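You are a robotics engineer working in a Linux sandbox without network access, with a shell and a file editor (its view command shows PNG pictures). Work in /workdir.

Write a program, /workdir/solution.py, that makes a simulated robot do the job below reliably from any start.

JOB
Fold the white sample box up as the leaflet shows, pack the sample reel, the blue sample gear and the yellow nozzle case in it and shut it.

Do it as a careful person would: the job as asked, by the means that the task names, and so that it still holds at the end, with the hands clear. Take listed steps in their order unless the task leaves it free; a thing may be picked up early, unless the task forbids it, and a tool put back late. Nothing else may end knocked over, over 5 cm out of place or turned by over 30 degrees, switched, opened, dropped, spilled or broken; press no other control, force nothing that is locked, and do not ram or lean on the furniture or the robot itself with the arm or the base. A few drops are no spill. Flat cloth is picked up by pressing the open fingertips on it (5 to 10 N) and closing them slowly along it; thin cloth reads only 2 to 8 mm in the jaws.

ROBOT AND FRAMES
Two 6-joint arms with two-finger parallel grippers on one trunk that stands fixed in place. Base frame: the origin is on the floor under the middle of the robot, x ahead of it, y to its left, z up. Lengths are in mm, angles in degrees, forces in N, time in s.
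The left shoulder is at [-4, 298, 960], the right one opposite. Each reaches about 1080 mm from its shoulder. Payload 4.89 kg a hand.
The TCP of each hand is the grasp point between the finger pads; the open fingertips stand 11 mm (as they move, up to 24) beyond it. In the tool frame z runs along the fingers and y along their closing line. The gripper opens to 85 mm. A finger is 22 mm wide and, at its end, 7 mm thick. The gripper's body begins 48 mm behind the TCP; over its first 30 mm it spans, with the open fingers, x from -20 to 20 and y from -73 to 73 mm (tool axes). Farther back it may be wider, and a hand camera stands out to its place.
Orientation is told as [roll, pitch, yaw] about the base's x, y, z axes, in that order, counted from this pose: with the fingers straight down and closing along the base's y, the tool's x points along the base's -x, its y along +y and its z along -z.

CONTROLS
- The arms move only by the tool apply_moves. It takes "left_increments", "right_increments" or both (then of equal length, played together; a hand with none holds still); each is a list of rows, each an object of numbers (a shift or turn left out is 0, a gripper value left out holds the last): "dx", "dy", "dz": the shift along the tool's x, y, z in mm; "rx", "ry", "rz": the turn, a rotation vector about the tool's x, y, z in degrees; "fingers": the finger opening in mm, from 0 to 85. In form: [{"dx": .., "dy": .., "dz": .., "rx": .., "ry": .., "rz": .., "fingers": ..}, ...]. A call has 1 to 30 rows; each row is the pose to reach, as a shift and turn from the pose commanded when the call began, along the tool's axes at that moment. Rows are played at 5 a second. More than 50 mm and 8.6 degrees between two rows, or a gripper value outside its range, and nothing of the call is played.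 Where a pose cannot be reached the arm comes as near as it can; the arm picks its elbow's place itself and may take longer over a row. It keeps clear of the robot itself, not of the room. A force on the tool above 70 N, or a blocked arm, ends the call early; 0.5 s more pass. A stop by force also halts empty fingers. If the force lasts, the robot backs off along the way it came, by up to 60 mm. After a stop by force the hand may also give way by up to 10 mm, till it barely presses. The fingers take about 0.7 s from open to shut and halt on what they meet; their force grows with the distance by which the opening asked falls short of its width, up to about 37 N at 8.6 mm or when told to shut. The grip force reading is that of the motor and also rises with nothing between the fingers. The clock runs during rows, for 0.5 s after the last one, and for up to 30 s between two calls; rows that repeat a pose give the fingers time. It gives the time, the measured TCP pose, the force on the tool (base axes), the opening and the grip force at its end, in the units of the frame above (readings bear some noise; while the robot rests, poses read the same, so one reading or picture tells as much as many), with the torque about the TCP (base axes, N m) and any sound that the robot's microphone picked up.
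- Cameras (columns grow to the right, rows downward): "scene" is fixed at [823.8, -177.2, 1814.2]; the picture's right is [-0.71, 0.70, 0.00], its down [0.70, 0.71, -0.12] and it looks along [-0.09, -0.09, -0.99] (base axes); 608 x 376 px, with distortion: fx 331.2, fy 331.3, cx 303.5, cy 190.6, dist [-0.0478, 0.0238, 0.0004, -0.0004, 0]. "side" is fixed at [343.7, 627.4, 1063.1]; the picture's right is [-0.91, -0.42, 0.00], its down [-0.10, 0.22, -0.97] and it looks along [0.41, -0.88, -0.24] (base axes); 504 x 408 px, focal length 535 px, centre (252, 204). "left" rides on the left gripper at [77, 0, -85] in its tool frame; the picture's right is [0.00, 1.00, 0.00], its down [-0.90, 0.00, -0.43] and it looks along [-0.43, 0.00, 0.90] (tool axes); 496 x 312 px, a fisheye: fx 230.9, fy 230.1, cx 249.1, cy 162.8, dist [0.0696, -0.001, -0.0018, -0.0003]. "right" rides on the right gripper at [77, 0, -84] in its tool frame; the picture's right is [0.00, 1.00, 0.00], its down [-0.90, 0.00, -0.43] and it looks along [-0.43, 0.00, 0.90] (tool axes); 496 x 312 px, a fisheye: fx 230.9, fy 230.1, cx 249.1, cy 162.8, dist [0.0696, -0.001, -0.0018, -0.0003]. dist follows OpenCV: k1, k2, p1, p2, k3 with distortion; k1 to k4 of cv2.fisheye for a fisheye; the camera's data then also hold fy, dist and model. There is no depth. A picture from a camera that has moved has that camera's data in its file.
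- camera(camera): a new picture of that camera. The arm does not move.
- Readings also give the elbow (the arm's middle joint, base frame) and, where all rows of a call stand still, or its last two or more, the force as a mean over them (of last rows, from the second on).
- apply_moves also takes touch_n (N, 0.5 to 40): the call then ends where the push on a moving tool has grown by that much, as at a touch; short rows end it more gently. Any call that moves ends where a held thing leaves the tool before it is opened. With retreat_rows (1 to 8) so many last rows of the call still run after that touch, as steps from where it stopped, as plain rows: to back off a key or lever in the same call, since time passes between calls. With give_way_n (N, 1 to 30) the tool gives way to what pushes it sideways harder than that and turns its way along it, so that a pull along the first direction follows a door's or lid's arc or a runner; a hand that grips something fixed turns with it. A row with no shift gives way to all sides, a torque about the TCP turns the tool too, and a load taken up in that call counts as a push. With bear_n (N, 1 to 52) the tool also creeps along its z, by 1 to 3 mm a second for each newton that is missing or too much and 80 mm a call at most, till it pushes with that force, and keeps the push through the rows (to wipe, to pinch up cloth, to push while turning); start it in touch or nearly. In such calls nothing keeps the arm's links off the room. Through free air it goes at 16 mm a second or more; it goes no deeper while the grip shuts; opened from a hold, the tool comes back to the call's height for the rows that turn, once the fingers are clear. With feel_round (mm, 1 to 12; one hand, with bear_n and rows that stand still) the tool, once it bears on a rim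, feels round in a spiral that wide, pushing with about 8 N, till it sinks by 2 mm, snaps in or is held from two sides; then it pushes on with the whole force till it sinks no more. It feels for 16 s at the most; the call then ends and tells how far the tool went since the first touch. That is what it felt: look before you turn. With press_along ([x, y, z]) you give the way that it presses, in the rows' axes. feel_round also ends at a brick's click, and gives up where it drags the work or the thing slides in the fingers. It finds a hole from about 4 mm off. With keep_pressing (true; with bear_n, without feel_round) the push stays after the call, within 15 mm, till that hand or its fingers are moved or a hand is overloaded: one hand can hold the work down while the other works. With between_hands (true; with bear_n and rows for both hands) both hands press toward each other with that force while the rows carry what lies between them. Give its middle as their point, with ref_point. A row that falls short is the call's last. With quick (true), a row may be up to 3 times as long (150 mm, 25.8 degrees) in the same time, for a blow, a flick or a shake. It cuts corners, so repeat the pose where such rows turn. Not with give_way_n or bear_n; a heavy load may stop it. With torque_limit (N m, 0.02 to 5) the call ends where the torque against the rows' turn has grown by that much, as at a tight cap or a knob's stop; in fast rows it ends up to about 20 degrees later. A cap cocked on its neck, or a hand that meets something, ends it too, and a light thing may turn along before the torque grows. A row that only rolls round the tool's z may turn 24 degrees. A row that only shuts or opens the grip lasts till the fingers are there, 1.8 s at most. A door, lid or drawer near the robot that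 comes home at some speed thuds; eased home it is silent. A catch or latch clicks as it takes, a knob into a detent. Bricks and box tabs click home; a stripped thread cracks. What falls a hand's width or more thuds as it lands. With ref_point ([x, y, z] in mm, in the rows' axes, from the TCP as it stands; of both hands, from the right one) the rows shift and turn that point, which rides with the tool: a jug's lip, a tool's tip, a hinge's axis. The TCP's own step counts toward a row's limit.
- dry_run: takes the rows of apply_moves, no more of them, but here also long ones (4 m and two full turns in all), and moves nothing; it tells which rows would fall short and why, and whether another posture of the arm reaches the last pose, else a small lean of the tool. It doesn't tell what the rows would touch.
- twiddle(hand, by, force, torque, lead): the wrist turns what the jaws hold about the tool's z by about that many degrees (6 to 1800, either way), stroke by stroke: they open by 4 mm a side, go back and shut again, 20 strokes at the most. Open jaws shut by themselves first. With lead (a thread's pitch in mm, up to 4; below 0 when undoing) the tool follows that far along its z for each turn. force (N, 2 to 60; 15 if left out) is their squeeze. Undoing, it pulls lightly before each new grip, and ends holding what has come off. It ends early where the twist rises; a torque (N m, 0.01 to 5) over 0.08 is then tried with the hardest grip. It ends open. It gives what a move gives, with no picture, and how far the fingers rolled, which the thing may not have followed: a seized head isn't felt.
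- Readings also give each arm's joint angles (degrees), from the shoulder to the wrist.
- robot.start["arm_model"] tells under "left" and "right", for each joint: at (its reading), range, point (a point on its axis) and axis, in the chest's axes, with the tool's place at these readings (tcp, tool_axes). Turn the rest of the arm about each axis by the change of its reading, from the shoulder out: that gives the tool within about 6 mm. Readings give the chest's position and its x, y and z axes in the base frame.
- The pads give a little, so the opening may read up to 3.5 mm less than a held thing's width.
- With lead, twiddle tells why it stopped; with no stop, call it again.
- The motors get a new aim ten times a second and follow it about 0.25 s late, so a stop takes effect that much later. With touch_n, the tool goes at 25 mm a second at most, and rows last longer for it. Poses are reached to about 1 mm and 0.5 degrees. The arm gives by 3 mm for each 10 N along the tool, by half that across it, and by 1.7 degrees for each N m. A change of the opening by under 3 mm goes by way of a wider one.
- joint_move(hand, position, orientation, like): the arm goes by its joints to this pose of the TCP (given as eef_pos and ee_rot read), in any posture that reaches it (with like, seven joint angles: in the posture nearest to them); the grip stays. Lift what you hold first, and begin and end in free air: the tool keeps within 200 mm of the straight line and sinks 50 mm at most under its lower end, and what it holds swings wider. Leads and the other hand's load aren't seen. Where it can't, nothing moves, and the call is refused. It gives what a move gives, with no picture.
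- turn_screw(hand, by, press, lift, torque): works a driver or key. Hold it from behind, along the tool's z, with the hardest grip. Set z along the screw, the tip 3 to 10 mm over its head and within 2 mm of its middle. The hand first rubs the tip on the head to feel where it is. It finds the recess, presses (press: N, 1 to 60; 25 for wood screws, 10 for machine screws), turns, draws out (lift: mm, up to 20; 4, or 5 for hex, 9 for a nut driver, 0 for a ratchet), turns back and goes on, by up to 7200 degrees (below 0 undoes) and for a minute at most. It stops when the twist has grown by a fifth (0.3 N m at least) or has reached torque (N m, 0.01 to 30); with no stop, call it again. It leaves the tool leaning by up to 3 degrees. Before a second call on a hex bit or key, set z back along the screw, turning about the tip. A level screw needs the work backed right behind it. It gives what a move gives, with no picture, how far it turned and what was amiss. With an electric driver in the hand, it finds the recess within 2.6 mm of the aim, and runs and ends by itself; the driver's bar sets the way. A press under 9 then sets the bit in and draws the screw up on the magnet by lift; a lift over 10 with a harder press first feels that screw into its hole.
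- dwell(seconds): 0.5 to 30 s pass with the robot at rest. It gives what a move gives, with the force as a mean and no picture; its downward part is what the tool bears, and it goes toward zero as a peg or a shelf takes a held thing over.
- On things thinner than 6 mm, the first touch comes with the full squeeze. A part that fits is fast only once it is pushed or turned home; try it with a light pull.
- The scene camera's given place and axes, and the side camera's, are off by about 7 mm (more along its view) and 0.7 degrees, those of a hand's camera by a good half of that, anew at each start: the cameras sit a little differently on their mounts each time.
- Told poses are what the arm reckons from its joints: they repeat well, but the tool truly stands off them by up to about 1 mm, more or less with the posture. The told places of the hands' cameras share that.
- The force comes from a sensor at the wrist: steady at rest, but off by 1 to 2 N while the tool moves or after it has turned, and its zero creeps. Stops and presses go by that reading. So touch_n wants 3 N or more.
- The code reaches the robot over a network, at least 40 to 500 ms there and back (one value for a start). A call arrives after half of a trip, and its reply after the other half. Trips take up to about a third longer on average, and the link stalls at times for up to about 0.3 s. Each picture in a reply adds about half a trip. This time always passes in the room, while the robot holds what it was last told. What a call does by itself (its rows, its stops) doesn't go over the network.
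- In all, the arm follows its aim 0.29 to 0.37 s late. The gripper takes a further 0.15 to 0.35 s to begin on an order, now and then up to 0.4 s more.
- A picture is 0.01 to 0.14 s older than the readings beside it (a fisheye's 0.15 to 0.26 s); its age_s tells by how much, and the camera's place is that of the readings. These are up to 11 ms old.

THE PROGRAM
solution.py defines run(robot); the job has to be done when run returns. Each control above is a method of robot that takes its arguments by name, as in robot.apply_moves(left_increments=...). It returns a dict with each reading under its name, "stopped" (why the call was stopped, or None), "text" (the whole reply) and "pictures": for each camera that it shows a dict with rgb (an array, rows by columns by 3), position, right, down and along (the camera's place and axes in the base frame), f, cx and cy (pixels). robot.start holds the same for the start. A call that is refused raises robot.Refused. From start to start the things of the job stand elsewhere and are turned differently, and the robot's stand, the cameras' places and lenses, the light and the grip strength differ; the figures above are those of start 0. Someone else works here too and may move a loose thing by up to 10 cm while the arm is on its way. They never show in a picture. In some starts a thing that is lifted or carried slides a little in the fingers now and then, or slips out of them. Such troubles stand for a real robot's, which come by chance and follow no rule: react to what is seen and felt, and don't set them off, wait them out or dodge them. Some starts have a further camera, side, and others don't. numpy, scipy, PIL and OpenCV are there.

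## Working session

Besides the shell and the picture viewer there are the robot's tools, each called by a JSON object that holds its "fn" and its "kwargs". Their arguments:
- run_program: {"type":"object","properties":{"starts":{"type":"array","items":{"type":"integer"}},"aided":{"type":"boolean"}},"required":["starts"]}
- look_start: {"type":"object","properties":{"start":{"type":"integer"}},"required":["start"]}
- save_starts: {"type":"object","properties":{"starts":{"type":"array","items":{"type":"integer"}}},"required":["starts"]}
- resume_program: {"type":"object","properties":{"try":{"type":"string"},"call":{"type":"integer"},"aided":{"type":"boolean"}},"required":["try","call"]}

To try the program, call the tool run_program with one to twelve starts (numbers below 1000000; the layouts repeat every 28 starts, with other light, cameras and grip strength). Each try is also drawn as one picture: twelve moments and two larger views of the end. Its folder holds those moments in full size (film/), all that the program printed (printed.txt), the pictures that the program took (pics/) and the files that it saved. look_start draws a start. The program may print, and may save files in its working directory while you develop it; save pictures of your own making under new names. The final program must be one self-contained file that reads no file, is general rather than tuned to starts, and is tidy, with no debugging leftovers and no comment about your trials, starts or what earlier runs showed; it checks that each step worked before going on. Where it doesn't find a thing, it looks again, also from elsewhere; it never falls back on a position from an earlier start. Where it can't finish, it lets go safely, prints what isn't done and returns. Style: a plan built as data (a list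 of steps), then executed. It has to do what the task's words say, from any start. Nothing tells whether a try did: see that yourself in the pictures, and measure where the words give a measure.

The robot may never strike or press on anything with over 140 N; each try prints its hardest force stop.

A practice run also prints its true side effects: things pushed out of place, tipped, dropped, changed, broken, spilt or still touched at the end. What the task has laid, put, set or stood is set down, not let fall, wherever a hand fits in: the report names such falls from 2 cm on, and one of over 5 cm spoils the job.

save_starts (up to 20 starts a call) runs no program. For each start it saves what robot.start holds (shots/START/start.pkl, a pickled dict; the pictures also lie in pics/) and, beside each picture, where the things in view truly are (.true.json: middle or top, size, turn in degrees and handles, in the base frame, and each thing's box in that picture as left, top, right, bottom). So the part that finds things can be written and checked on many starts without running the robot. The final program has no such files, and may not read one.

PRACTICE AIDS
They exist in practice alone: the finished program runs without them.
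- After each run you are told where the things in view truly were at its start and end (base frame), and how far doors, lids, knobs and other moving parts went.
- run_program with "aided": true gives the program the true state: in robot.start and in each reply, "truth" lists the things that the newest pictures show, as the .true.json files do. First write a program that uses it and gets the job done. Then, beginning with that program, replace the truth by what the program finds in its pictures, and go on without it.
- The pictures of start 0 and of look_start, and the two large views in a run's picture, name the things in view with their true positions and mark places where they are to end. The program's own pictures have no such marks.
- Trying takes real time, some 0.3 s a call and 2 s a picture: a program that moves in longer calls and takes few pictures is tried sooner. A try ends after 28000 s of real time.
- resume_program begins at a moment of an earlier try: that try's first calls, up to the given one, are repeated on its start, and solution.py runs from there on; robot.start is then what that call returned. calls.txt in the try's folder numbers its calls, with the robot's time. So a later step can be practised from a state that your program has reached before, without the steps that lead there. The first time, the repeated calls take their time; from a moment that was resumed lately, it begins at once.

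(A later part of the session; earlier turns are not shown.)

```bash
cd /workdir && cat src/50_arms.py src/60_job.py
```

```text
# ---------------------------------------------------------------- the arms

class Arms:
    """Plays paths of TCP poses (base frame) and keeps track of what the robot was last told."""

    def __init__(self, robot):
        self.robot = robot
        self.reading = robot.start
        self.aim = {hand: self.measured(hand) for hand in HANDS}
        self.mounts = {}
        self.clicks = 0

    def measured(self, hand):
        axes = Rotation.from_euler("xyz", self.reading[hand + "_ee_rot"], degrees=True).as_matrix() @ FINGERS_DOWN
        return Pose(vec(*self.reading[hand + "_eef_pos"]), axes, np.clip(self.reading[hand + "_width"], 0, 85))

    def force(self, hand):
        return vec(*self.reading[hand + "_force"])

    def note(self, reply):
        self.reading = reply
        self.clicks += str(reply.get("heard", "")).count("click")

    def wait(self, seconds):
        self.note(self.robot.dwell(seconds=seconds))

    def shoot(self, *cameras):
        self.wait(0.5)
        hands = [sphere for hand in HANDS for sphere in hand_spheres(*self.measured(hand))]
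        return [Shot(name, self.robot.camera(camera=name)["pictures"][name],
                     self.mounts.setdefault(name, np.zeros(6)), hands) for name in cameras]

    def rows(self, paths, step):
        """The paths cut into rows that the robot accepts."""
        rows, last = [], self.aim
        for goals in zip(*paths.values()):
            goals = dict(zip(paths, goals))
            shifts = {hand: goal.position - last[hand].position for hand, goal in goals.items()}
            turns = {hand: rotation_vector(last[hand].axes.T @ goal.axes) for hand, goal in goals.items()}
            count = 1 + int(max(max(np.linalg.norm(shifts[hand]) / step, np.linalg.norm(turns[hand]) / 8)
                                for hand in goals))
            for share in np.arange(1, count + 1) / count:
                rows.append({hand: Pose(last[hand].position + share * shifts[hand],
                                        last[hand].axes @ turn(turns[hand], share), goal.opening)
                             for hand, goal in goals.items()})
            last = goals
        return rows

    def increment(self, hand, pose):
        start = self.aim[hand]
        numbers = np.r_[(pose.position - start.position) @ start.axes,
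                        rotation_vector(start.axes.T @ pose.axes), pose.opening]
        return dict(zip(("dx", "dy", "dz", "rx", "ry", "rz", "fingers"), map(float, numbers)))

    def play(self, paths, step=40, carrying=False, **options):
        """Move the hands along their paths together.  Tells whether a touch ended the move."""
        rows, interruptions = self.rows(paths, step), 0
        while rows:
            batch, start = rows[:30], dict(self.aim)
            increments = {hand + "_increments": [self.increment(hand, row[hand]) for row in batch] for hand in paths}
            try:
                self.note(self.robot.apply_moves(**increments, **options))
            except self.robot.Refused as refusal:
                raise StepFailed(f"the move was refused ({refusal})")
            self.aim.update(batch[-1])
            reason = self.reading["stopped"] or ("out of reach" if "out of reach" in self.reading["text"] else "")
            if not reason:
                rows = rows[30:]
                continue
            number = re.search(r"row (\d+)", reason)
            reached = min(int(number.group(1)), len(batch)) - 1 if number else 0
            for hand in paths:
                self.aim[hand] = self.measured(hand)._replace(opening=batch[reached][hand].opening)
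            if "touch_n" in options and "as much as was asked" in reason:
                for hand, pose in batch[reached].items():
                    way = unit(batch[-1][hand].position - start[hand].position)
                    shortfall = (pose.position - self.aim[hand].position) @ way
                    self.aim[hand] = pose._replace(position=pose.position - shortfall * way)
                return True
            interruptions += 1
            if carrying or "left the tool" not in reason or interruptions > 6:
                raise StepFailed(reason)
            rows = rows[reached:]
        return False

    def go(self, hand, *poses, **options):
        return self.play({hand: poses}, **options)

    def shift(self, hand, by, **options):
        return self.go(hand, shifted(self.aim[hand], by), **options)

    def grip(self, hand, opening):
        """Set the fingers and return the opening that they reach."""
        self.go(hand, *[self.aim[hand]._replace(opening=opening)] * 3)
        return self.measured(hand).opening

    def press(self, hand, force, *poses, **options):
        """Push straight down with this force, on the spot and then along the poses."""
        down = (-Z @ self.aim[hand].axes).tolist()
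        self.go(hand, *[self.aim[hand]] * 6, *poses, bear_n=force, press_along=down, **options)

    def settle(self, hand):
        """In free air: draw the record of the hand's aim toward its measured pose."""
        aim, measured = self.aim[hand], self.measured(hand)
        gap = measured.position - aim.position
        share = 1.0 if np.linalg.norm(gap) > 2.5 else 0.4
        self.aim[hand] = Pose(aim.position + share * gap,
                              aim.axes @ turn(rotation_vector(aim.axes.T @ measured.axes), share), aim.opening)


# ---------------------------------------------------------------- the work place

Hold = namedtuple("Hold", "hand y axes watch_y")
UPRIGHT = attitude()
OTHER = {LEFT: RIGHT, RIGHT: LEFT}
ASIDE = {LEFT: 480, RIGHT: -200}     # the base y at which a hand waits
VIEW_HEIGHT = 195
EDGE_TO_BOX = 100                    # the near side and wing stand out over the table's edge
WORK_Y = 75                          # both arms reach all of the box here
FREE_DEPTH = 220                     # farther from the table's edge, the leaflet may be in the way
CORNER = 11                          # half the width of a fingertip


class Job:
    """What is known of the box, the table and the samples, and the moves that all steps share."""

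    def __init__(self, robot):
        self.arms = Arms(robot)
        self.box = None
        self.edge = None
        self.holding = None
        self.folded = set()
        self.samples = {}
        self.carried = None

    def to_base(self, point):
        origin, axes = box_frame(self.box)
        return origin + axes @ point

    def to_box(self, point):
        origin, axes = box_frame(self.box)
        return (point - origin) @ axes

    def pose(self, point, axes=UPRIGHT, opening=0, at=(0, 0)):
        """The pose that puts the spot at (tool x, y) of the fingertips on a point of the box frame."""
        return tip_pose(self.to_base(point), box_frame(self.box)[1] @ axes, opening, at)

    def tip(self, hand, at=(0, 0)):
        return self.to_box(tip_of(self.arms.measured(hand), at))

    def rise(self, hand, height, **options):
        if self.tip(hand)[2] < height - 5:
            self.arms.shift(hand, (height - self.tip(hand)[2]) * Z, **{"step": 25, **options})
        self.arms.settle(hand)

    def travel(self, hand, goal, height=100, **options):
        """Go to a pose through free air, with the fingertips at least this high on the way."""
        self.rise(hand, height, **options)
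        start = self.arms.aim[hand]
        above = shifted(goal, max(self.box["z"] + height - tip_of(goal)[2], 0) * Z)
        detour = [shifted(pose, min(self.edge + FREE_DEPTH - pose.position[0], 0) * X) for pose in (start, above)]
        far = abs(goal.position[1] - start.position[1]) > 60
        self.arms.go(hand, *(detour if far else ()), above, goal, **options)
        self.arms.settle(hand)

    def hover(self, hand, x, y):
        self.travel(hand, tip_pose(vec(x, y, self.box["z"] + VIEW_HEIGHT), UPRIGHT, 0))

    def stand_by(self, hand):
        self.hover(hand, self.edge + EDGE_TO_BOX, ASIDE[hand])

    def match_box(self, guess, shots, panel):
        """The box as the pictures show it, starting from a guess; None if they do not bear that out."""
        def refined(box):
            slack = {"x": 10, "y": 10, "yaw": 3, **{name: 3 for name in FLAT if box[name] not in (0, 90)}}
            fit = max((fit_box(box, shots, slack, first_reach=reach) for reach in (3, 6, 14)),
                      key=lambda fit: agreement(fit, shots))
            return fit, {**guess, **{key: fit[key] for key in ("x", "y", "yaw", panel) if key}}
        fit, box = refined(guess)
        if panel:
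            fit, box = refined({**box, panel: likeliest_angle(fit, shots, panel)})
        return box if well_seen(fit, shots, 0.6) else None

    def look(self, hand, y, panel=None):
        """Measure from above where the box lies and how far a panel is folded.  Returns the picture."""
        for _ in range(3):
            viewpoint = self.to_base(y * Y)
            self.hover(hand, min(viewpoint[0] + 15, self.edge + FREE_DEPTH), viewpoint[1])
            shots = self.arms.shoot(hand)
            box = self.match_box(self.box, shots, panel)
            for shot in [] if box else self.arms.shoot("scene") + shots:
                guess = fit_box(search_box(self.box, shot, [self.box["z"]]), [shot], {"x": 20, "y": 20, "yaw": 5})
                box = box or self.match_box(guess, shots, panel)
            if box is None:
                break
            self.box.update(box)
            if np.linalg.norm(self.to_base(y * Y) - viewpoint) < 25:
                return shots[0]
        raise StepFailed("the box does not look as it should")

    def confirm(self, hand, y, panel, angle, tolerance):
        """Check by sight that a panel is folded to about this angle."""
        self.box[panel] = angle
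        self.look(hand, y, panel)
        if self.box[panel] < angle - tolerance:
            raise StepFailed(f"the {panel} stands at {self.box[panel]:.0f} degrees instead of about {angle}")

    def let_go(self):
        if self.holding:
            hand, self.holding = self.holding.hand, None
            self.arms.shift(hand, 35 * Z)
            self.arms.settle(hand)
            self.stand_by(hand)

    def hold(self, hold):
        """See that the box is pinned to the table in this way.  Returns the free hand."""
        hand, free = hold.hand, OTHER[hold.hand]
        if self.holding is hold and self.arms.force(hand)[2] > 15:
            return free
        self.let_go()
        self.stand_by(free)
        self.travel(hand, self.pose((0, hold.y, 85), hold.axes))
        self.look(free, hold.watch_y)
        self.arms.go(hand, self.pose((0, hold.y, 75), hold.axes))
        self.arms.shift(hand, -85 * Z, step=5, touch_n=4)
        if self.tip(hand)[2] > 12:
            raise StepFailed("the holding hand met something above the card")
        self.arms.press(hand, 30, keep_pressing=True)
        self.look(free, hold.watch_y)
        if np.linalg.norm(self.tip(hand)[:2] - (0, hold.y)) > 10:
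            raise StepFailed("the box is not held at the right spot")
        self.holding = hold
        return free
```

```bash
cd /workdir && cat src/40_findbox.py src/45_finditems.py
```

```text
# ---------------------------------------------------------------- finding the box

Outline = namedtuple("Outline", "index pixel normal length offset strength")


def visible_edges(shot, rims):
    """Each rim point's pixel, normal and length; which are on the silhouette; which show the camera a cut edge."""
    camera, points = shot.place()[0], np.concatenate(rims)
    pixels = shot.project(points)
    columns, rows = np.int32(np.clip(pixels.round(), 0, np.array(shot.warmth.shape[::-1]) - 1)).T
    cover, visible = np.zeros(shot.warmth.shape, np.uint8), shot.read(shot.clear, pixels) > 0.99
    tangents, facing = [], []
    for rim, loop in zip(rims, np.split(pixels, np.cumsum([len(rim) for rim in rims]))):
        shape = cv2.fillPoly(np.zeros_like(cover), [np.int32(np.clip(loop, -9999, 9999) * 16)], 1, shift=4)
        cover |= shape
        middle = rim.mean(axis=0)
        face = unit(np.cross(rim[0] - middle, rim[1] - middle))
        side = np.sign((camera - middle) @ face)
        visible &= (shape[rows, columns] == 0) | (side * (points - middle) @ face > -0.5)
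        tangents.append(side * (np.roll(loop, 1, axis=0) - np.roll(loop, -1, axis=0)) / 2)
        outward, rays = np.cross(np.roll(rim, -1, axis=0) - rim, face), camera - rim
        facing.append((outward * rays).sum(axis=1)
                      > 0.7 * np.linalg.norm(outward, axis=1) * np.linalg.norm(rays, axis=1))
    tangents = np.concatenate(tangents)
    lengths = np.linalg.norm(tangents, axis=1) + 1e-9
    normals = tangents[:, ::-1] * (1, -1) / lengths[:, None]
    near_enough = shot.picture["f"] * CARD > 0.8 * np.linalg.norm(points - camera, axis=1)
    cut = visible & CUT & np.concatenate(facing) & near_enough
    beside = [shot.read(np.float32(cover), pixels + offset * normals) for offset in (-2.5, 2.5, 5)]
    silhouette = visible & (beside[0] > 0.9) & (beside[1] + beside[2] < 0.1)
    return pixels, normals, lengths, silhouette, cut


def trace_outline(shot, rims, reach):
    """The visible points of the box's edges, each with the edge that the picture has within reach pixels."""
    pixels, normals, lengths, silhouette, cut = visible_edges(shot, rims)
    index = np.flatnonzero(silhouette | cut)
    offsets = np.arange(-reach - 3, reach + 3.1, 0.25)
    across = pixels[index, None] + offsets[:, None] * normals[index, None]
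    brightness, warmth = shot.read(shot.brightness, across), shot.read(shot.warmth, across)
    cardness = (brightness + 3 * warmth) / brightness.mean(axis=1, keepdims=True)    # bright, or warm in shade
    brownness = warmth / (brightness + 1)
    step = cardness[:, 8:-16] - cardness[:, 16:-8]
    ridge = brownness[:, 12:-12] - np.maximum(brownness[:, :-24], brownness[:, 24:])
    evidence = np.maximum(cut[index, None] * ridge / 0.035, silhouette[index, None] * step / 0.15)
    return Outline(index, pixels[index], normals[index], lengths[index], offsets[12:-12][evidence.argmax(axis=1)],
                   np.clip(evidence.max(axis=1) - 0.4, 0, 1))


def outline_support(box, shots, panels=tuple(PANELS)):
    """Lengths in pixels of the panels' edges that the pictures confirm, and of all that they should show."""
    rims = box_rims(box)
    outlines = [trace_outline(shot, rims, 1.5) for shot in shots]
    lengths = np.concatenate([line.length * np.isin(OWNER[line.index], panels) for line in outlines])
    return lengths @ np.concatenate([line.strength for line in outlines]), lengths.sum()


def agreement(box, shots):
    confirmed, expected = outline_support(box, shots)
    return confirmed - 0.85 * expected


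def fit_box(box, shots, slack, calibrate=False, first_reach=14):
    """Lay the box's outline on the card edges.  slack says which values may change, and about how much.

    With calibrate the cameras' mounts are corrected as well, in place.
    """
    mounts = {shot.name: shot.mount for shot in shots} if calibrate else {}
    prior = np.r_[[box[key] for key in slack], np.zeros(6 * len(mounts))]
    values = np.concatenate([prior[:len(slack)], *mounts.values()])
    stiffness = np.r_[list(slack.values()), [5, 5, 5, 0.5, 0.5, 0.5] * len(mounts)] ** -2.0

    def unpack(numbers):
        return {**box, **dict(zip(slack, numbers))}, dict(zip(mounts, numbers[len(slack):].reshape(-1, 6)))

    def misfit(numbers, outlines):
        trial, trial_mounts = unpack(numbers)
        points = np.concatenate(box_rims(trial))
        return np.concatenate([
            ((shot.project(points[line.index], trial_mounts.get(shot.name)) - line.pixel) * line.normal).sum(axis=1)
            - line.offset for shot, line in zip(shots, outlines)])

    for reach in np.geomspace(first_reach, 2.5, 6):
        rims = box_rims(box)
        outlines = [trace_outline(shot, rims, reach) for shot in shots]
        strength = np.concatenate([line.strength for line in outlines])
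        error = misfit(values, outlines)
        slope = np.array([misfit(values + nudge, outlines) - error for nudge in 0.01 * np.eye(len(values))]) / 0.01
        change = np.zeros(len(values))
        for tolerance in np.geomspace(reach, reach / 4, 8):
            weighted = slope * 0.5 * strength / (1 + ((error + change @ slope) / tolerance) ** 2)
            change = -np.linalg.solve(weighted @ slope.T + np.diag(stiffness),
                                      weighted @ error + stiffness * (values - prior))
        values = values + change
        box, corrected = unpack(values)
        for name, mount in corrected.items():
            mounts[name][:] = mount
    return box


def likeliest_angle(box, shots, panel):
    """The fold angle of a panel, up to about the present one, that explains the pictures best."""
    moving = [panel]
    for name in FLAT:
        moving += [name] * (PANELS[name].parent in moving)

    def score(angle):
        confirmed, expected = outline_support({**box, panel: angle}, shots, moving)
        return confirmed / (expected + 10) - 0.004 * abs(angle - box[panel])
    return max(np.arange(box[panel] + 10, -15, -2), key=score)


def search_box(box, shot, heights):
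    """The box put where its plan view matches a picture best, on a table at one of these heights."""
    step, radius = 5, 66
    rims = box_rims({**box, "x": 0, "y": 0, "yaw": 0})
    patterns = {}
    for yaw in range(-180, 180, 4):
        cover = np.zeros((2 * radius + 1,) * 2, np.float32)
        for rim in rims:
            cv2.fillPoly(cover, [np.int32(((rim @ turn(Z, yaw).T)[:, 1::-1] / step + radius) * 16)], 1, shift=4)
        patterns[yaw] = np.dstack(np.gradient(gaussian_filter(cover, 0.7)))
    best_score, best = -np.inf, box
    for z in heights:
        grid = level_grid((0, -800), (1350, 800), z, step)
        colours, valid = shot.from_above(grid)
        slope = np.dstack(np.gradient(gaussian_filter(np.log(colours[..., 0] + 10), 1)))
        slope /= np.maximum(np.linalg.norm(slope, axis=2, keepdims=True), 0.1)
        slope[gaussian_filter(np.float32(valid), 1) < 0.99] = 0
        for yaw, pattern in patterns.items():
            _, score, _, (column, row) = cv2.minMaxLoc(cv2.matchTemplate(slope, pattern, cv2.TM_CCORR))
            if score > best_score:
                best_score, best = score, {**box, **dict(zip("xyz", grid[row + radius, column + radius])), "yaw": yaw}
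    return best


def find_table_edge(box, shots):
    """The x of the table's front edge: the long straight step in brightness that all pictures agree on."""
    grid = level_grid((box["x"] - 400, -450), (box["x"] - 20, 450), box["z"], 2)
    votes = np.zeros(len(grid))
    for shot in shots:
        colours, valid = shot.from_above(grid)
        slope = np.gradient(gaussian_filter(np.log(colours.mean(axis=2) + 10), (0.7, 6)), axis=0)
        usable = gaussian_filter(np.float32(valid), (2, 6)) > 0.99
        share = (np.minimum(np.abs(slope) / 0.04, 1) ** 2 * usable).sum(axis=1) / (usable.sum(axis=1) + 50)
        votes += np.log(gaussian_filter(share, 1.5) + 0.15)
    return grid[np.argmax(votes), 0, 0]


def well_seen(box, shots, share):
    confirmed, expected = outline_support(box, shots)
    return confirmed > max(share * expected, 200)


# ---------------------------------------------------------------- finding the samples

Sample = namedtuple("Sample", "name colour length width height round")
Sighting = namedtuple("Sighting", "centre yaw score")
REEL = Sample("reel", "red", 54, 54, 18, True)
GEAR = Sample("gear", "blue", 48, 48, 16, True)
CASE = Sample("nozzle case", "yellow", 50, 32, 17, False)
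SAMPLES = (REEL, GEAR, CASE)


def colour_share(shot, grid, colour):
    """How clearly, from 0 to 1, each point of the grid has this colour."""
    colours, valid = shot.from_above(grid)
    red, green, blue = np.moveaxis(colours / shot.tint, -1, 0)
    reddish, yellowish = (red - green) / (red + green + 20), (green - blue) / (green + blue + 20)
    measure = {"red": reddish - 0.4 * np.abs(yellowish), "blue": -yellowish - 0.08,
               "yellow": yellowish - np.abs(reddish) - 0.04}[colour]
    return np.clip((measure - 0.03) / 0.08, 0, 1).astype(np.float32) * valid


def coloured_shape(sample, yaw, slant, radius=60):
    """The coloured part of a sample, laid on the level of its middle by a view with this slant."""
    if sample.round:
        rim = sample.width / 2 * np.array([(cosd(a), sind(a)) for a in range(0, 360, 10)])
    else:
        rim = np.array(symmetric((1, -1), (1, 1))) * (sample.length / 2, sample.width / 2) @ turn(Z, yaw)[:2, :2].T
    top, bottom = (np.int32((rim + sign * slant * sample.height / 2 + radius)[:, ::-1] * 16) for sign in (1, -1))
    shape = np.zeros((2 * radius + 1,) * 2, np.float32)
    cv2.fillConvexPoly(shape, cv2.convexHull(np.r_[top, bottom]), 1, shift=4)
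    if sample is REEL:    # only the winding under its black flange is red
        cv2.fillConvexPoly(shape, top, 0, shift=4)
    return gaussian_filter(shape, 1)


def spot_sample(sample, shot, table_z, low, high):
    """The best match for a sample within a rectangle of the table, or None."""
    level, camera = table_z + sample.height / 2, shot.place()[0]
    grid = level_grid(low, high, level, 2.5)
    share = colour_share(shot, grid, sample.colour)
    _, _, blobs, middles = cv2.connectedComponentsWithStats(np.uint8(gaussian_filter(share, 1) > 0.4))
    best = None
    for blob in 1 + np.argsort(-blobs[1:, cv2.CC_STAT_AREA])[:4]:
        middle = grid[int(middles[blob, 1]), int(middles[blob, 0])]
        slant = (middle - camera)[:2] / (camera[2] - level)
        if blobs[blob, cv2.CC_STAT_AREA] < 12 or np.linalg.norm(slant) > 2.5:
            continue
        patch = level_grid(middle - 95, middle + 95, level, 1)
        share = colour_share(shot, patch, sample.colour)
        for yaw in [0] if sample.round else range(-90, 90, 3):
            match = cv2.matchTemplate(share, coloured_shape(sample, yaw, slant), cv2.TM_CCORR_NORMED)
            _, score, _, (column, row) = cv2.minMaxLoc(match)
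            if score > (best.score if best else 0.6):
                best = Sighting(patch[row + 60, column + 60], yaw, score)
    return best
```

```bash
cd /workdir && cat src/65_samples.py src/70_prepare.py
```

```text
# ---------------------------------------------------------------- handling the samples

RIGHT_ARM_BASE = vec(60, -420, 0)
WRIST_REACH = 890                    # from the arm's base, seen from above
ROOM_Y = -570                        # there may be a wall to the right of this
CARRY_HEIGHT = 30
OVER_WALLS = HEIGHT + 10
SURVEY_SPOTS = [(130, -330), (250, -380), (20, -350), (150, -80)]    # depth from the table's edge, base y


def survey(job, samples):
    """Look over the table, from one place after another, till these samples are seen clearly."""
    found = {}
    for depth, y in SURVEY_SPOTS:
        job.hover(RIGHT, job.edge + depth, y)
        for shot, sample in product(job.arms.shoot(RIGHT, "scene"), samples):
            seen = spot_sample(sample, shot, job.box["z"], (job.edge - 20, -680), (job.edge + 650, 350))
            if seen and (sample not in found or seen.score > found[sample].score):
                found[sample] = seen
        if all(sample in found and found[sample].score > 0.8 for sample in samples):
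            break
    job.samples.update(found)
    for sample in samples:
        if sample not in found:
            raise StepFailed(f"the {sample.name} is nowhere to be seen")


def grasp_pose(job, sample):
    """The most upright grip that is within reach and clear of the wall, the box and the other samples."""
    seen = job.samples[sample]
    others = [other.centre for kind, other in job.samples.items() if kind is not sample]
    walls = np.concatenate(box_rims(job.box))
    walls = walls[walls[:, 2] > job.box["z"] + 15]
    handy = np.degrees(np.arctan2(seen.centre[1], seen.centre[0] - 300))
    room = min(ROOM_Y, seen.centre[1] - 75)

    def awkwardness(grip):
        (yaw, width), lean = grip
        axes = turn(Z, yaw) @ attitude(0, X, lean)
        wrist, camera = seen.centre - 266 * axes[:, 2], seen.centre + axes @ (85, 0, -120)
        forearm_y = 0.82 * seen.centre[1] - 246 + 0.82 * (wrist - seen.centre)[1]
        excess = [np.linalg.norm((wrist - RIGHT_ARM_BASE)[:2]) - WRIST_REACH, room - forearm_y, room + 30 - camera[1]]
        for side in (-1, 1):
            finger = seen.centre + side * (width / 2 + 18) * axes[:, 1]
            excess += [room + 30 - finger[1]] + [50 - np.linalg.norm(finger - other) for other in others]
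            excess += [35 - np.linalg.norm((walls - finger)[:, :2], axis=1).min(initial=99)]
        return (np.maximum(excess, 0).sum() + 0.5 * abs(lean) + 0.04 * abs(yaw - handy)
                + 3 * (lean != 0 or width != sample.width))

    if sample.round:
        grips = [(yaw, sample.width) for yaw in range(-120, 61, 10)]
    else:
        grips = [(handy + wrap(seen.yaw + quarter - handy, 180), width)
                 for quarter, width in ((0, sample.width), (90, sample.length))]
    (yaw, width), lean = min(product(grips, range(-36, 37, 3)), key=awkwardness)
    lowest = vec(*seen.centre[:2], job.box["z"] + 4 + CORNER * sind(abs(lean)))
    return tip_pose(lowest, turn(Z, yaw) @ attitude(0, X, lean), width)


def pick_up(job, sample):
    """Look at the sample from close by, grip it and lift it a little.  Returns the grip."""
    arms = job.arms
    for _ in range(5):
        expected, grasp = job.samples[sample], grasp_pose(job, sample)
        job.travel(RIGHT, shifted(grasp, 105 * Z + 35 * grasp.axes[:, 0])._replace(opening=80))
        seen = spot_sample(sample, arms.shoot(RIGHT)[0], job.box["z"], expected.centre - 150, expected.centre + 150)
        if seen is None:
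            survey(job, [sample])
            continue
        job.samples[sample] = seen
        if np.linalg.norm(seen.centre - expected.centre) < 12:
            break
    else:
        raise StepFailed(f"the {sample.name} cannot be made out from close by")
    grasp = grasp_pose(job, sample)
    astride = grasp._replace(opening=grasp.opening + 26)
    job.travel(RIGHT, shifted(astride, 65 * Z))
    arms.go(RIGHT, astride, step=5, touch_n=4)
    if arms.measured(RIGHT).position[2] > grasp.position[2] + 5:
        raise StepFailed(f"the fingers met something on the way down to the {sample.name}")
    if abs(arms.grip(RIGHT, 0) - grasp.opening) > 4:
        raise StepFailed(f"the {sample.name} is not squarely in the fingers")
    job.carried = sample
    job.rise(RIGHT, CARRY_HEIGHT, carrying=True)
    return grasp


def set_down(job, sample):
    """Lower the held sample till it stands, let go and draw the hand out."""
    arms = job.arms
    if not arms.shift(RIGHT, -(job.tip(RIGHT)[2] + 12) * Z, step=3, touch_n=3, carrying=True):
        raise StepFailed(f"the {sample.name} found nothing to stand on")
    arms.grip(RIGHT, arms.measured(RIGHT).opening + 9)
    job.carried = None
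    job.rise(RIGHT, 100)


def park(job, sample):
    """Put the held sample on a free spot that is easy to reach."""
    others = [other.centre for kind, other in job.samples.items() if kind is not sample]
    obstacles = np.vstack(others + box_rims(job.box))
    spots = level_grid((job.edge + 60, -390), (job.edge + FREE_DEPTH + 1, -240), job.box["z"], 10).reshape(-1, 3)
    spot = max(spots, key=lambda spot: np.linalg.norm(obstacles - spot, axis=1).min())
    over_box = job.folded and job.tip(RIGHT)[1] > -HALF_DEPTH - 40
    job.travel(RIGHT, tip_pose(spot + CARRY_HEIGHT * Z, job.arms.aim[RIGHT].axes, 0),
               OVER_WALLS if over_box else CARRY_HEIGHT, step=25, carrying=True)
    set_down(job, sample)
    job.samples[sample] = job.samples[sample]._replace(centre=spot + sample.height / 2 * Z)


# ---------------------------------------------------------------- steps: getting ready

BLANK_MIDDLE = vec(0, 40, 0)
EASY_X = 700                         # up to here the raised hands reach with any yaw


def find_blank(job):
    """Find the flat blank and the table's edge, from other places if need be."""
    arms = job.arms
    arms.mounts.clear()
    slack = {"x": 20, "y": 20, "z": 30, "yaw": 5}
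    for spread in (0, 150, 150):
        if spread:
            arms.shift(LEFT, vec(0, spread, 30))
        shots = arms.shoot("scene", *HANDS)
        for shot in shots:
            box = fit_box(search_box({**FLAT, "z": 0}, shot, span(615, 890, 25)), [shot], slack)
            if well_seen(box, [shot], 0.75):
                job.box = fit_box(box, shots, slack, calibrate=True)
                job.edge = find_table_edge(job.box, shots)
                return
    raise StepFailed("the flat box is nowhere to be seen")


def work_place(job):
    return vec(job.edge + EDGE_TO_BOX, WORK_Y, job.box["z"])


def at_work_place(job):
    x, y, _ = box_frame(job.box)[0] - work_place(job)
    return abs(x) < 10 and abs(y) < 25 and abs(wrap(job.box["yaw"])) < 3


def in_the_way(job, sample):
    """Whether the sample lies on the blank or where the blank is going to slide."""
    start = np.concatenate(box_rims(job.box))
    end = start + work_place(job) + BLANK_MIDDLE - job.to_base(BLANK_MIDDLE)
    swept = cv2.convexHull(np.float32(np.r_[start, end])[:, :2].copy())
    return cv2.pointPolygonTest(swept, tuple(job.samples[sample].centre[:2]), True) > -(sample.length / 2 + 6)


def clear_the_way(job):
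    job.stand_by(LEFT)
    for _ in range(len(SAMPLES) + 2):
        survey(job, SAMPLES)
        obstacle = next((sample for sample in SAMPLES if in_the_way(job, sample)), None)
        if obstacle is None:
            return
        pick_up(job, obstacle)
        park(job, obstacle)
    raise StepFailed("a sample still lies in the blank's way")


def calibrate_cameras(job):
    """Feel how high the table is, then see the blank from several sides with each hand and correct the
    cameras' mounts till the views agree."""
    arms, shots = job.arms, []
    find_blank(job)
    job.travel(RIGHT, job.pose(70 * Z))
    if not arms.shift(RIGHT, -95 * Z, step=4, touch_n=3):
        raise StepFailed("the fingers did not reach the card")
    job.box["z"] += job.tip(RIGHT)[2] - CARD
    x, y, z = np.minimum(job.to_base(BLANK_MIDDLE), (EASY_X, np.inf, np.inf))
    for hand in (RIGHT, LEFT):
        for yaw, height in (80, 130), (80, 250), (-80, 250), (-80, 130), (0, VIEW_HEIGHT):
            job.travel(hand, tip_pose(vec(x, y, z + height), attitude(yaw), 0))
            shots += arms.shoot(hand)
        job.stand_by(hand)
    job.box = fit_box(job.box, shots + arms.shoot("scene"), {"x": 10, "y": 10, "yaw": 3}, calibrate=True)
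    if not all(well_seen(job.box, [shot], 0.85) for shot in shots):
        raise StepFailed("the views of the blank do not agree")


def slide_by_side(job):
    """Pinch an upright side, slide the box to the work place and turn it there."""
    arms, box = job.arms, job.box
    twist = -wrap(box["yaw"])
    handle, axes = HALF_WIDTH * (-X if box["near side"] else X), attitude(np.copysign(90, twist))
    job.travel(LEFT, job.pose(handle + 70 * Z, axes, 36))
    if arms.go(LEFT, job.pose(handle + 25 * Z, axes, 36), step=5, touch_n=4):
        raise StepFailed("the fingers do not get astride the side")
    arms.grip(LEFT, 0)
    middle = work_place(job) + BLANK_MIDDLE
    pivot = middle - 20 * X * (abs(twist) > 50)
    path = []
    for place, yaw in [(pivot, yaw) for yaw in span(-twist, 0, 7)] + [(middle, 0)]:
        box.update(zip("xy", place - turn(Z, yaw) @ BLANK_MIDDLE), yaw=yaw)
        path.append(job.pose(handle + 24 * Z, axes))
    arms.go(LEFT, *path, step=20)
    arms.grip(LEFT, 36)
    job.rise(LEFT, 100)


def bring_to_work_place(job):
    job.stand_by(OTHER[job.holding.hand] if job.holding else RIGHT)
    job.let_go()
    for _ in range(4):
        job.look(LEFT, BLANK_MIDDLE[1])
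        if at_work_place(job):
            return
        slide_by_side(job)
    raise StepFailed("the box does not follow the fingers")
```

```bash
cd /workdir && cat src/75_fold.py src/80_pack.py src/90_plan.py
```

```text
# ---------------------------------------------------------------- steps: folding

RIGHT_ON_FLOOR = Hold(RIGHT, -30, attitude(90, -Y, 35), watch_y=100)
RIGHT_ON_FLOOR_REVERSED = Hold(RIGHT, 30, attitude(-90, Y, 35), watch_y=-100)
LEFT_ON_FLOOR = Hold(LEFT, 10, attitude(-90, Y, 35), watch_y=-135)
RIGHT_ON_LID = Hold(RIGHT, 140, attitude(90, -Y, 25), watch_y=270)
SETTING_TIME = 10                    # seconds that a crease is held so that it keeps its bend
EAR_SPLAY = -12                      # the ears bend outward as their side is pressed over
LOCKED_PANELS = "near side", "far side", "near front ear", "far front ear", "front wall", "wall top", "inner wall"

Fold = namedtuple("Fold", "panel hold along length yaw peak rest seconds")


def feel_edge(job, hand, place, outward, length, z):
    """Creep along the table toward a panel's edge till it pushes back."""
    arms = job.arms
    before, outward = arms.force(hand), box_frame(job.box)[1] @ outward
    arms.go(hand, place(length + 5, z), place(length + 2, z))
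    for radius in np.arange(length, length - 6, -1.5):
        arms.go(hand, *[place(radius, z)] * 3)
        if (arms.force(hand) - before) @ (outward - 0.6 * Z) > 2.5:
            break


def fold_panel(job, fold):
    """Lift a panel by its edge with the side of the shut fingers, and bend it past the angle that it is to keep."""
    arms, panel, hand = job.arms, PANELS[fold.panel], job.hold(fold.hold)
    outward, length = panel.outward, fold.length
    axes = attitude(fold.yaw, -outward, 3)
    corner = (-CORNER * np.sign(axes[:, 0] @ outward), 0)
    crease = outward * panel.hinge + fold.along * Y

    def place(radius, height):
        return job.pose(crease + radius * outward + height * Z, axes, at=corner)

    def lift(angle):
        radius = length - 2 - 0.08 * angle
        return place(radius * cosd(angle), z + radius * sind(angle))

    def push(angle):
        radius = length - 11
        return place(radius * cosd(angle) + sind(angle) - 2, 0.5 + radius * sind(angle) - cosd(angle))

    z, begin = -1.5, np.clip(job.box[fold.panel] - 12, 0, 55)
    job.travel(hand, place(length + 6, 6 + length * sind(begin)))
    if begin == 0:
        arms.go(hand, place(length + 6, -3), step=2, touch_n=3)
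        z = max(job.tip(hand, corner)[2] - 1, -2.5)
        feel_edge(job, hand, place, outward, length, z)
        crease = crease + outward * ((job.tip(hand, corner) - crease) @ outward - length)
    arms.go(hand, *map(lift, span(begin + 5, 60, 5)))
    arms.go(hand, *map(push, span(70, fold.peak, 10)))
    arms.wait(fold.seconds)
    arms.go(hand, *map(push, span(fold.peak, 70, 15)), place(length + 6, 45))
    job.box.update({ear: EAR_SPLAY for ear in FLAT if PANELS[ear].parent == fold.panel})
    job.confirm(hand, fold.hold.watch_y, fold.panel, fold.rest, 15)


def fold_side(job):
    """Fold up a side that still lies flat, the one toward the robot first."""
    reversed_ = abs(wrap(job.box["yaw"])) > 90
    side = next(side for side in ("near side", "far side")[::-1 if reversed_ else 1] if side not in job.folded)
    hold, along, yaw = (RIGHT_ON_FLOOR_REVERSED, -20, 180) if reversed_ else (RIGHT_ON_FLOOR, 20, 0)
    fold_panel(job, Fold(side, hold, along, 53.3, yaw, 152, 89, SETTING_TIME))
    job.folded.add(side)


def fold_ear(job, ear, hold, peak, radius):
    """Swing an ear of an upright side inward, pushing it low down so that the side does not tip."""
    hand = job.hold(hold)
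    along, across = PANELS[ear].outward, PANELS[PANELS[ear].parent].outward

    def behind(angle, z=9):
        ahead = -cosd(angle) * across - sind(angle) * along
        point = 82 * across + PANELS[ear].hinge * along + radius * (cosd(angle) * along - sind(angle) * across)
        return job.pose(point - ahead * (1 + np.abs(ahead) @ (CORNER, 6, 0)) + z * Z, attitude(0, along, 30))

    job.travel(hand, behind(-55))
    job.arms.go(hand, *map(behind, span(-40, peak, 10)), step=25)
    job.arms.go(hand, *map(behind, span(peak, 75, 15)), behind(75, 77), step=25)
    job.box[PANELS[ear].parent] = 85
    job.confirm(hand, hold.watch_y, ear, 85, 25)


def square_sides(job, hand):
    """Nudge both sides upright, so that the front ears lie low enough for the inner wall to pass."""
    for across in (-X, X):
        def beside(distance, z=38):
            return job.pose(across * (distance + CORNER) + vec(0, -40, z))
        job.travel(hand, beside(100), 75)
        job.arms.go(hand, beside(76), step=3, touch_n=3)
        job.arms.go(hand, beside(95), beside(95, 75))
    job.box.update({"near side": 88, "far side": 88})


def on_inner_wall(front, inner, distance, gap):
    """A point just outside the inner wall, with the front wall and the inner wall folded this far."""
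    legs = (58, front), (distance, front + inner), (gap, front + inner - 90)
    return -HALF_DEPTH * Y + sum(length * vec(0, -cosd(angle), sind(angle)) for length, angle in legs)


def raise_front_wall(job):
    """Push on the raised inner wall so that it takes the front wall up with it."""
    arms, hand = job.arms, job.hold(LEFT_ON_FLOOR)
    square_sides(job, hand)

    def place(point):
        return job.pose(point, attitude(90, -Y, 3), at=(-CORNER, 0))

    def push(front, inner):
        return place(on_inner_wall(front, inner, 21, 1) - 0.5 * Z)

    job.travel(hand, place((0, -178, 42)))
    arms.go(hand, place((0, -175, 20)), place((0, -128, 20)), step=10)
    arms.go(hand, *[push(front, np.interp(front, (0, 30, 70), (98, 95, 78))) for front in span(6, 84, 6)])
    arms.go(hand, *[push(84, inner) for inner in (85, 92, 100)])
    arms.go(hand, push(84, 75), push(65, 60), push(45, 45), place((0, -140, 62)), step=10)
    job.confirm(hand, LEFT_ON_FLOOR.watch_y, "front wall", 44, 15)


def roll_inner_wall(job):
    """With one finger of the open right hand, roll the inner wall over the ears and down, till both walls
    are between the fingers."""
    arms = job.arms

    def push(front, inner):
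        point = on_inner_wall(front, inner, 24, 2.5) + vec(0, 0.5, -1.4)
        return job.pose(point, attitude(0, -Y, 15), 38, at=(0, 24))

    def straddle(z, opening, lean):
        return job.pose((0, -HALF_DEPTH - 1, z), attitude(0, -Y, lean), opening, at=(0, -opening / 2))

    job.travel(RIGHT, shifted(push(40, 50), -30 * box_frame(job.box)[1][:, 1]))
    arms.go(RIGHT, *[push(front, np.interp(front, (40, 85), (50, 72))) for front in span(40, 85, 5)], step=8)
    strokes = [push(*angles) for angles in ((85, 85), (85, 97), (88, 107), (90, 117), (90, 125))]
    strokes += [straddle(*place) for place in ((32, 30, 10), (26, 26, 6), (22, 20, 2), (22, 12, 0), (22, 7, 0))]
    before = arms.force(RIGHT)
    for pose in strokes:
        arms.go(RIGHT, pose, pose, step=4)
        if (arms.force(RIGHT) - before)[2] > 20:
            raise StepFailed("the inner wall is caught on the ears")
    arms.grip(RIGHT, 18)


def lock_front_wall(job):
    """Roll the inner wall in, pinch the double wall and press on its top till the tabs click into their slots."""
    arms = job.arms
    square_sides(job, job.hold(LEFT_ON_FLOOR))
    roll_inner_wall(job)
    arms.go(RIGHT, job.pose((-38, -67.3, 26), attitude(0, -X, 18), 18), step=8)
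    arms.grip(RIGHT, 8)
    job.let_go()
    pressing = attitude(-178, X, 10)
    job.travel(LEFT, job.pose((60, 120, 110), attitude(-90)))
    job.travel(LEFT, job.pose((60, 80, 110), pressing))
    arms.go(LEFT, job.pose((40, -66, 68), pressing, at=(CORNER, 0)))
    arms.shift(LEFT, -25 * Z, step=5, touch_n=4)
    for force in (20, 24, 28, 32):
        if arms.clicks < 2:
            arms.press(LEFT, force, keep_pressing=True)
            arms.grip(RIGHT, 0)
            arms.grip(RIGHT, 8)
    arms.shift(LEFT, 16 * Z)
    arms.grip(RIGHT, 30)
    job.rise(RIGHT, 100)
    job.travel(LEFT, job.pose((60, 120, 110), attitude(-90)))
    job.stand_by(LEFT)
    if not arms.clicks:
        raise StepFailed("the tabs did not click into their slots")
    job.box.update(dict.fromkeys(LOCKED_PANELS, 90))
    job.look(RIGHT, 0)


def on_lid(back, lid, distance, gap=1):
    """A point just outside the lid, with the back wall and the lid folded this far."""
    legs = (HEIGHT, back), (distance, back + lid), (gap, back + lid - 90)
    return vec(0, HALF_DEPTH, 0.5) + sum(length * vec(0, cosd(angle), sind(angle)) for length, angle in legs)


def behind_lid(job, back, lid, distance=112, lean=55):
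    return job.pose(on_lid(back, lid, distance), attitude(-90, Y, lean), at=(-CORNER, 0))


def raise_back_wall(job):
    """Tip the tray by its front wall, get the left fingers under the lid and swing the back wall upright."""
    arms = job.arms
    job.stand_by(LEFT)
    job.let_go()
    job.look(RIGHT, 0)

    def pinch(tilt, opening, z=28):
        return job.pose(vec(0, -70, 0) + turn(X, tilt) @ (0, 3, z), turn(X, tilt) @ UPRIGHT, opening)

    job.travel(RIGHT, pinch(0, 30, 65))
    if arms.go(RIGHT, pinch(0, 30), step=5, touch_n=4) or not 3 < arms.grip(RIGHT, 0) < 10:
        raise StepFailed("the front wall is not between the fingers")
    job.travel(LEFT, behind_lid(job, 10, 0, 190))
    arms.go(RIGHT, *[pinch(tilt, 0) for tilt in span(4, 20, 4)], carrying=True)
    arms.go(LEFT, behind_lid(job, 14, 0, 100), step=20)
    arms.play({LEFT: [behind_lid(job, 16 + 19 * share, 0, 102 + 10 * share) for share in span(0, 1, 0.25)],
               RIGHT: [pinch(16 - 16 * share, 0) for share in span(0, 1, 0.25)]})
    arms.go(LEFT, *[behind_lid(job, back, 8) for back in span(40, 90, 5)])
    arms.wait(SETTING_TIME)
    arms.go(LEFT, *[behind_lid(job, back, 0) for back in span(85, 25, 5)], behind_lid(job, 25, 0, 190))
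    arms.grip(RIGHT, 30)
    job.stand_by(LEFT)
    job.confirm(RIGHT, 0, "back wall", 40, 12)


# ---------------------------------------------------------------- steps: packing and shutting

def lies_in_box(job, sample, shot):
    centre = job.to_base(0 * Y)
    seen = spot_sample(sample, shot, job.box["z"] + CARD, centre - 110, centre + 110)
    return seen is not None and np.all(np.abs(job.to_box(seen.centre)[:2]) < (HALF_WIDTH, HALF_DEPTH))


def pack(job, sample, x, y, yaw):
    """Set a sample down at a place on the box's floor."""
    grasp = pick_up(job, sample)
    if grasp.axes[2, 2] > -cosd(1) or grasp.opening != sample.width:
        park(job, sample)
        pick_up(job, sample)
    job.travel(RIGHT, job.pose((x, -130, CARRY_HEIGHT), attitude(yaw)), CARRY_HEIGHT, step=25, carrying=True)
    job.travel(RIGHT, job.pose((x, y, OVER_WALLS), attitude(yaw)), OVER_WALLS, step=25, carrying=True)
    set_down(job, sample)
    del job.samples[sample]
    if not lies_in_box(job, sample, job.look(RIGHT, 130)):
        raise StepFailed(f"the {sample.name} is not in the box")


def bend_lid_over(job):
    """While the right fingers back the box, raise the lid and roll it forward over its crease."""
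    arms = job.arms

    def backing(y):
        return job.pose((0, y, 45), attitude(90, -Y, 50), at=(-CORNER, 0))

    job.travel(RIGHT, backing(-95))
    arms.go(RIGHT, backing(-HALF_DEPTH), step=5)
    job.travel(LEFT, behind_lid(job, 22, 0, 190))
    arms.go(LEFT, *[behind_lid(job, back, 3) for back in span(22, 85, 5)])
    arms.go(LEFT, behind_lid(job, 84, 0, 16, 40), behind_lid(job, 90, 0, 16, 40), step=10)
    arms.go(LEFT, *[behind_lid(job, 91, lid, 16, 36) for lid in span(8, 55, 4)])
    arms.press(LEFT, 18, keep_pressing=True)
    arms.wait(5)
    arms.go(RIGHT, backing(-110))


def tuck_flap(job):
    """Push the flap inward and down, so that its edge enters behind the front wall."""
    def place(point):
        return job.pose(point, attitude(90, -Y, 20), at=(-CORNER, 0))

    def on_flap(lid, flap, gap=1):
        angle = 90 + lid + flap
        return place(on_lid(90, lid, LID_LENGTH, 0) + turn(X, angle) @ (0, 28, -gap))

    job.arms.go(RIGHT, place((0, -110, 150)), on_flap(54, 60, 25))
    for angles in (54, 62), (56, 72), (58, 82), (60, 92), (62, 102), (64, 110), (66, 110), (70, 106), (74, 102):
        job.arms.go(RIGHT, on_flap(*angles), step=5)
    job.arms.go(RIGHT, place((0, -75, 75)), place((0, -75, 125)), place((0, -25, 125)), step=15)


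def shut_lid(job):
    arms = job.arms
    job.look(RIGHT, 0, "back wall")
    bend_lid_over(job)
    tuck_flap(job)
    arms.go(RIGHT, job.pose((0, -40, HEIGHT + 1), attitude(90)), step=5, touch_n=12)
    arms.wait(SETTING_TIME)
    arms.shift(LEFT, 35 * Z)
    job.stand_by(LEFT)
    job.box.update({"back wall": 90, "flap": 90})
    job.confirm(RIGHT, 40, "lid", 90, 10)
    job.stand_by(RIGHT)


# ---------------------------------------------------------------- the plan

Step = namedtuple("Step", "what action arguments", defaults=[()])
ATTEMPTS = 3

PLAN = [
    Step("find the blank", find_blank),
    Step("take the samples out of the blank's way", clear_the_way),
    Step("calibrate the cameras", calibrate_cameras),
    Step("fold up the first side", fold_side),
    Step("bring the box to the work place", bring_to_work_place),
    Step("fold up the second side", fold_side),
    Step("fold in the far back ear", fold_ear, ["far back ear", RIGHT_ON_FLOOR, 168, 45]),
    Step("fold in the near back ear", fold_ear, ["near back ear", RIGHT_ON_FLOOR, 168, 45]),
    Step("fold in the far front ear", fold_ear, ["far front ear", LEFT_ON_FLOOR, 165, 48]),
    Step("fold in the near front ear", fold_ear, ["near front ear", LEFT_ON_FLOOR, 165, 48]),
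    Step("lift the inner wall", fold_panel, [Fold("inner wall", LEFT_ON_FLOOR, 0, 52, 90, 100, 43, 0.5)]),
    Step("raise the front wall", raise_front_wall),
    Step("lock the front wall", lock_front_wall),
    Step("crease the flap", fold_panel, [Fold("flap", RIGHT_ON_LID, 0, 46.5, -90, 100, 60, SETTING_TIME)]),
    Step("crease the near wing", fold_panel, [Fold("near wing", RIGHT_ON_LID, 212, 46, 0, 158, 93, SETTING_TIME)]),
    Step("crease the far wing", fold_panel, [Fold("far wing", RIGHT_ON_LID, 212, 46, 0, 158, 93, SETTING_TIME)]),
    Step("raise the back wall", raise_back_wall),
    Step("pack the reel", pack, [REEL, -11, -26, -90]),
    Step("pack the gear", pack, [GEAR, -11, 30, 90]),
    Step("pack the nozzle case", pack, [CASE, 43, 5, 0]),
    Step("shut the lid", shut_lid),
]


def back_off(job):
    """Put down what is carried and draw both hands clear of the work."""
    arms = job.arms
    if job.carried and arms.grip(RIGHT, 0) > 10:
        park(job, job.carried)
    job.carried = job.holding = None
    for hand in HANDS:
        if job.tip(hand)[2] < VIEW_HEIGHT - 20:
            if arms.measured(hand).opening > 1:
                arms.grip(hand, min(arms.measured(hand).opening + 15, 85))
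            arms.shift(hand, 20 * Z, step=10)
            arms.shift(hand, -40 * arms.aim[hand].axes[:, 2], step=15)
            arms.settle(hand)
    for hand in HANDS:
        job.stand_by(hand)


def carry_out(job, step):
    for _ in range(ATTEMPTS):
        try:
            step.action(job, *step.arguments)
            return True
        except StepFailed as failure:
            print(f"Could not {step.what}: {failure}")
            try:
                if job.box:
                    back_off(job)
            except StepFailed as failure:
                print(f"Could not back off: {failure}")
    return False


def run(robot):
    job = Job(robot)
    for number, step in enumerate(PLAN):
        if not carry_out(job, step):
            print("Not done: " + "; ".join(step.what for step in PLAN[number:]))
            return
    print("The box is folded, packed and shut.")
```

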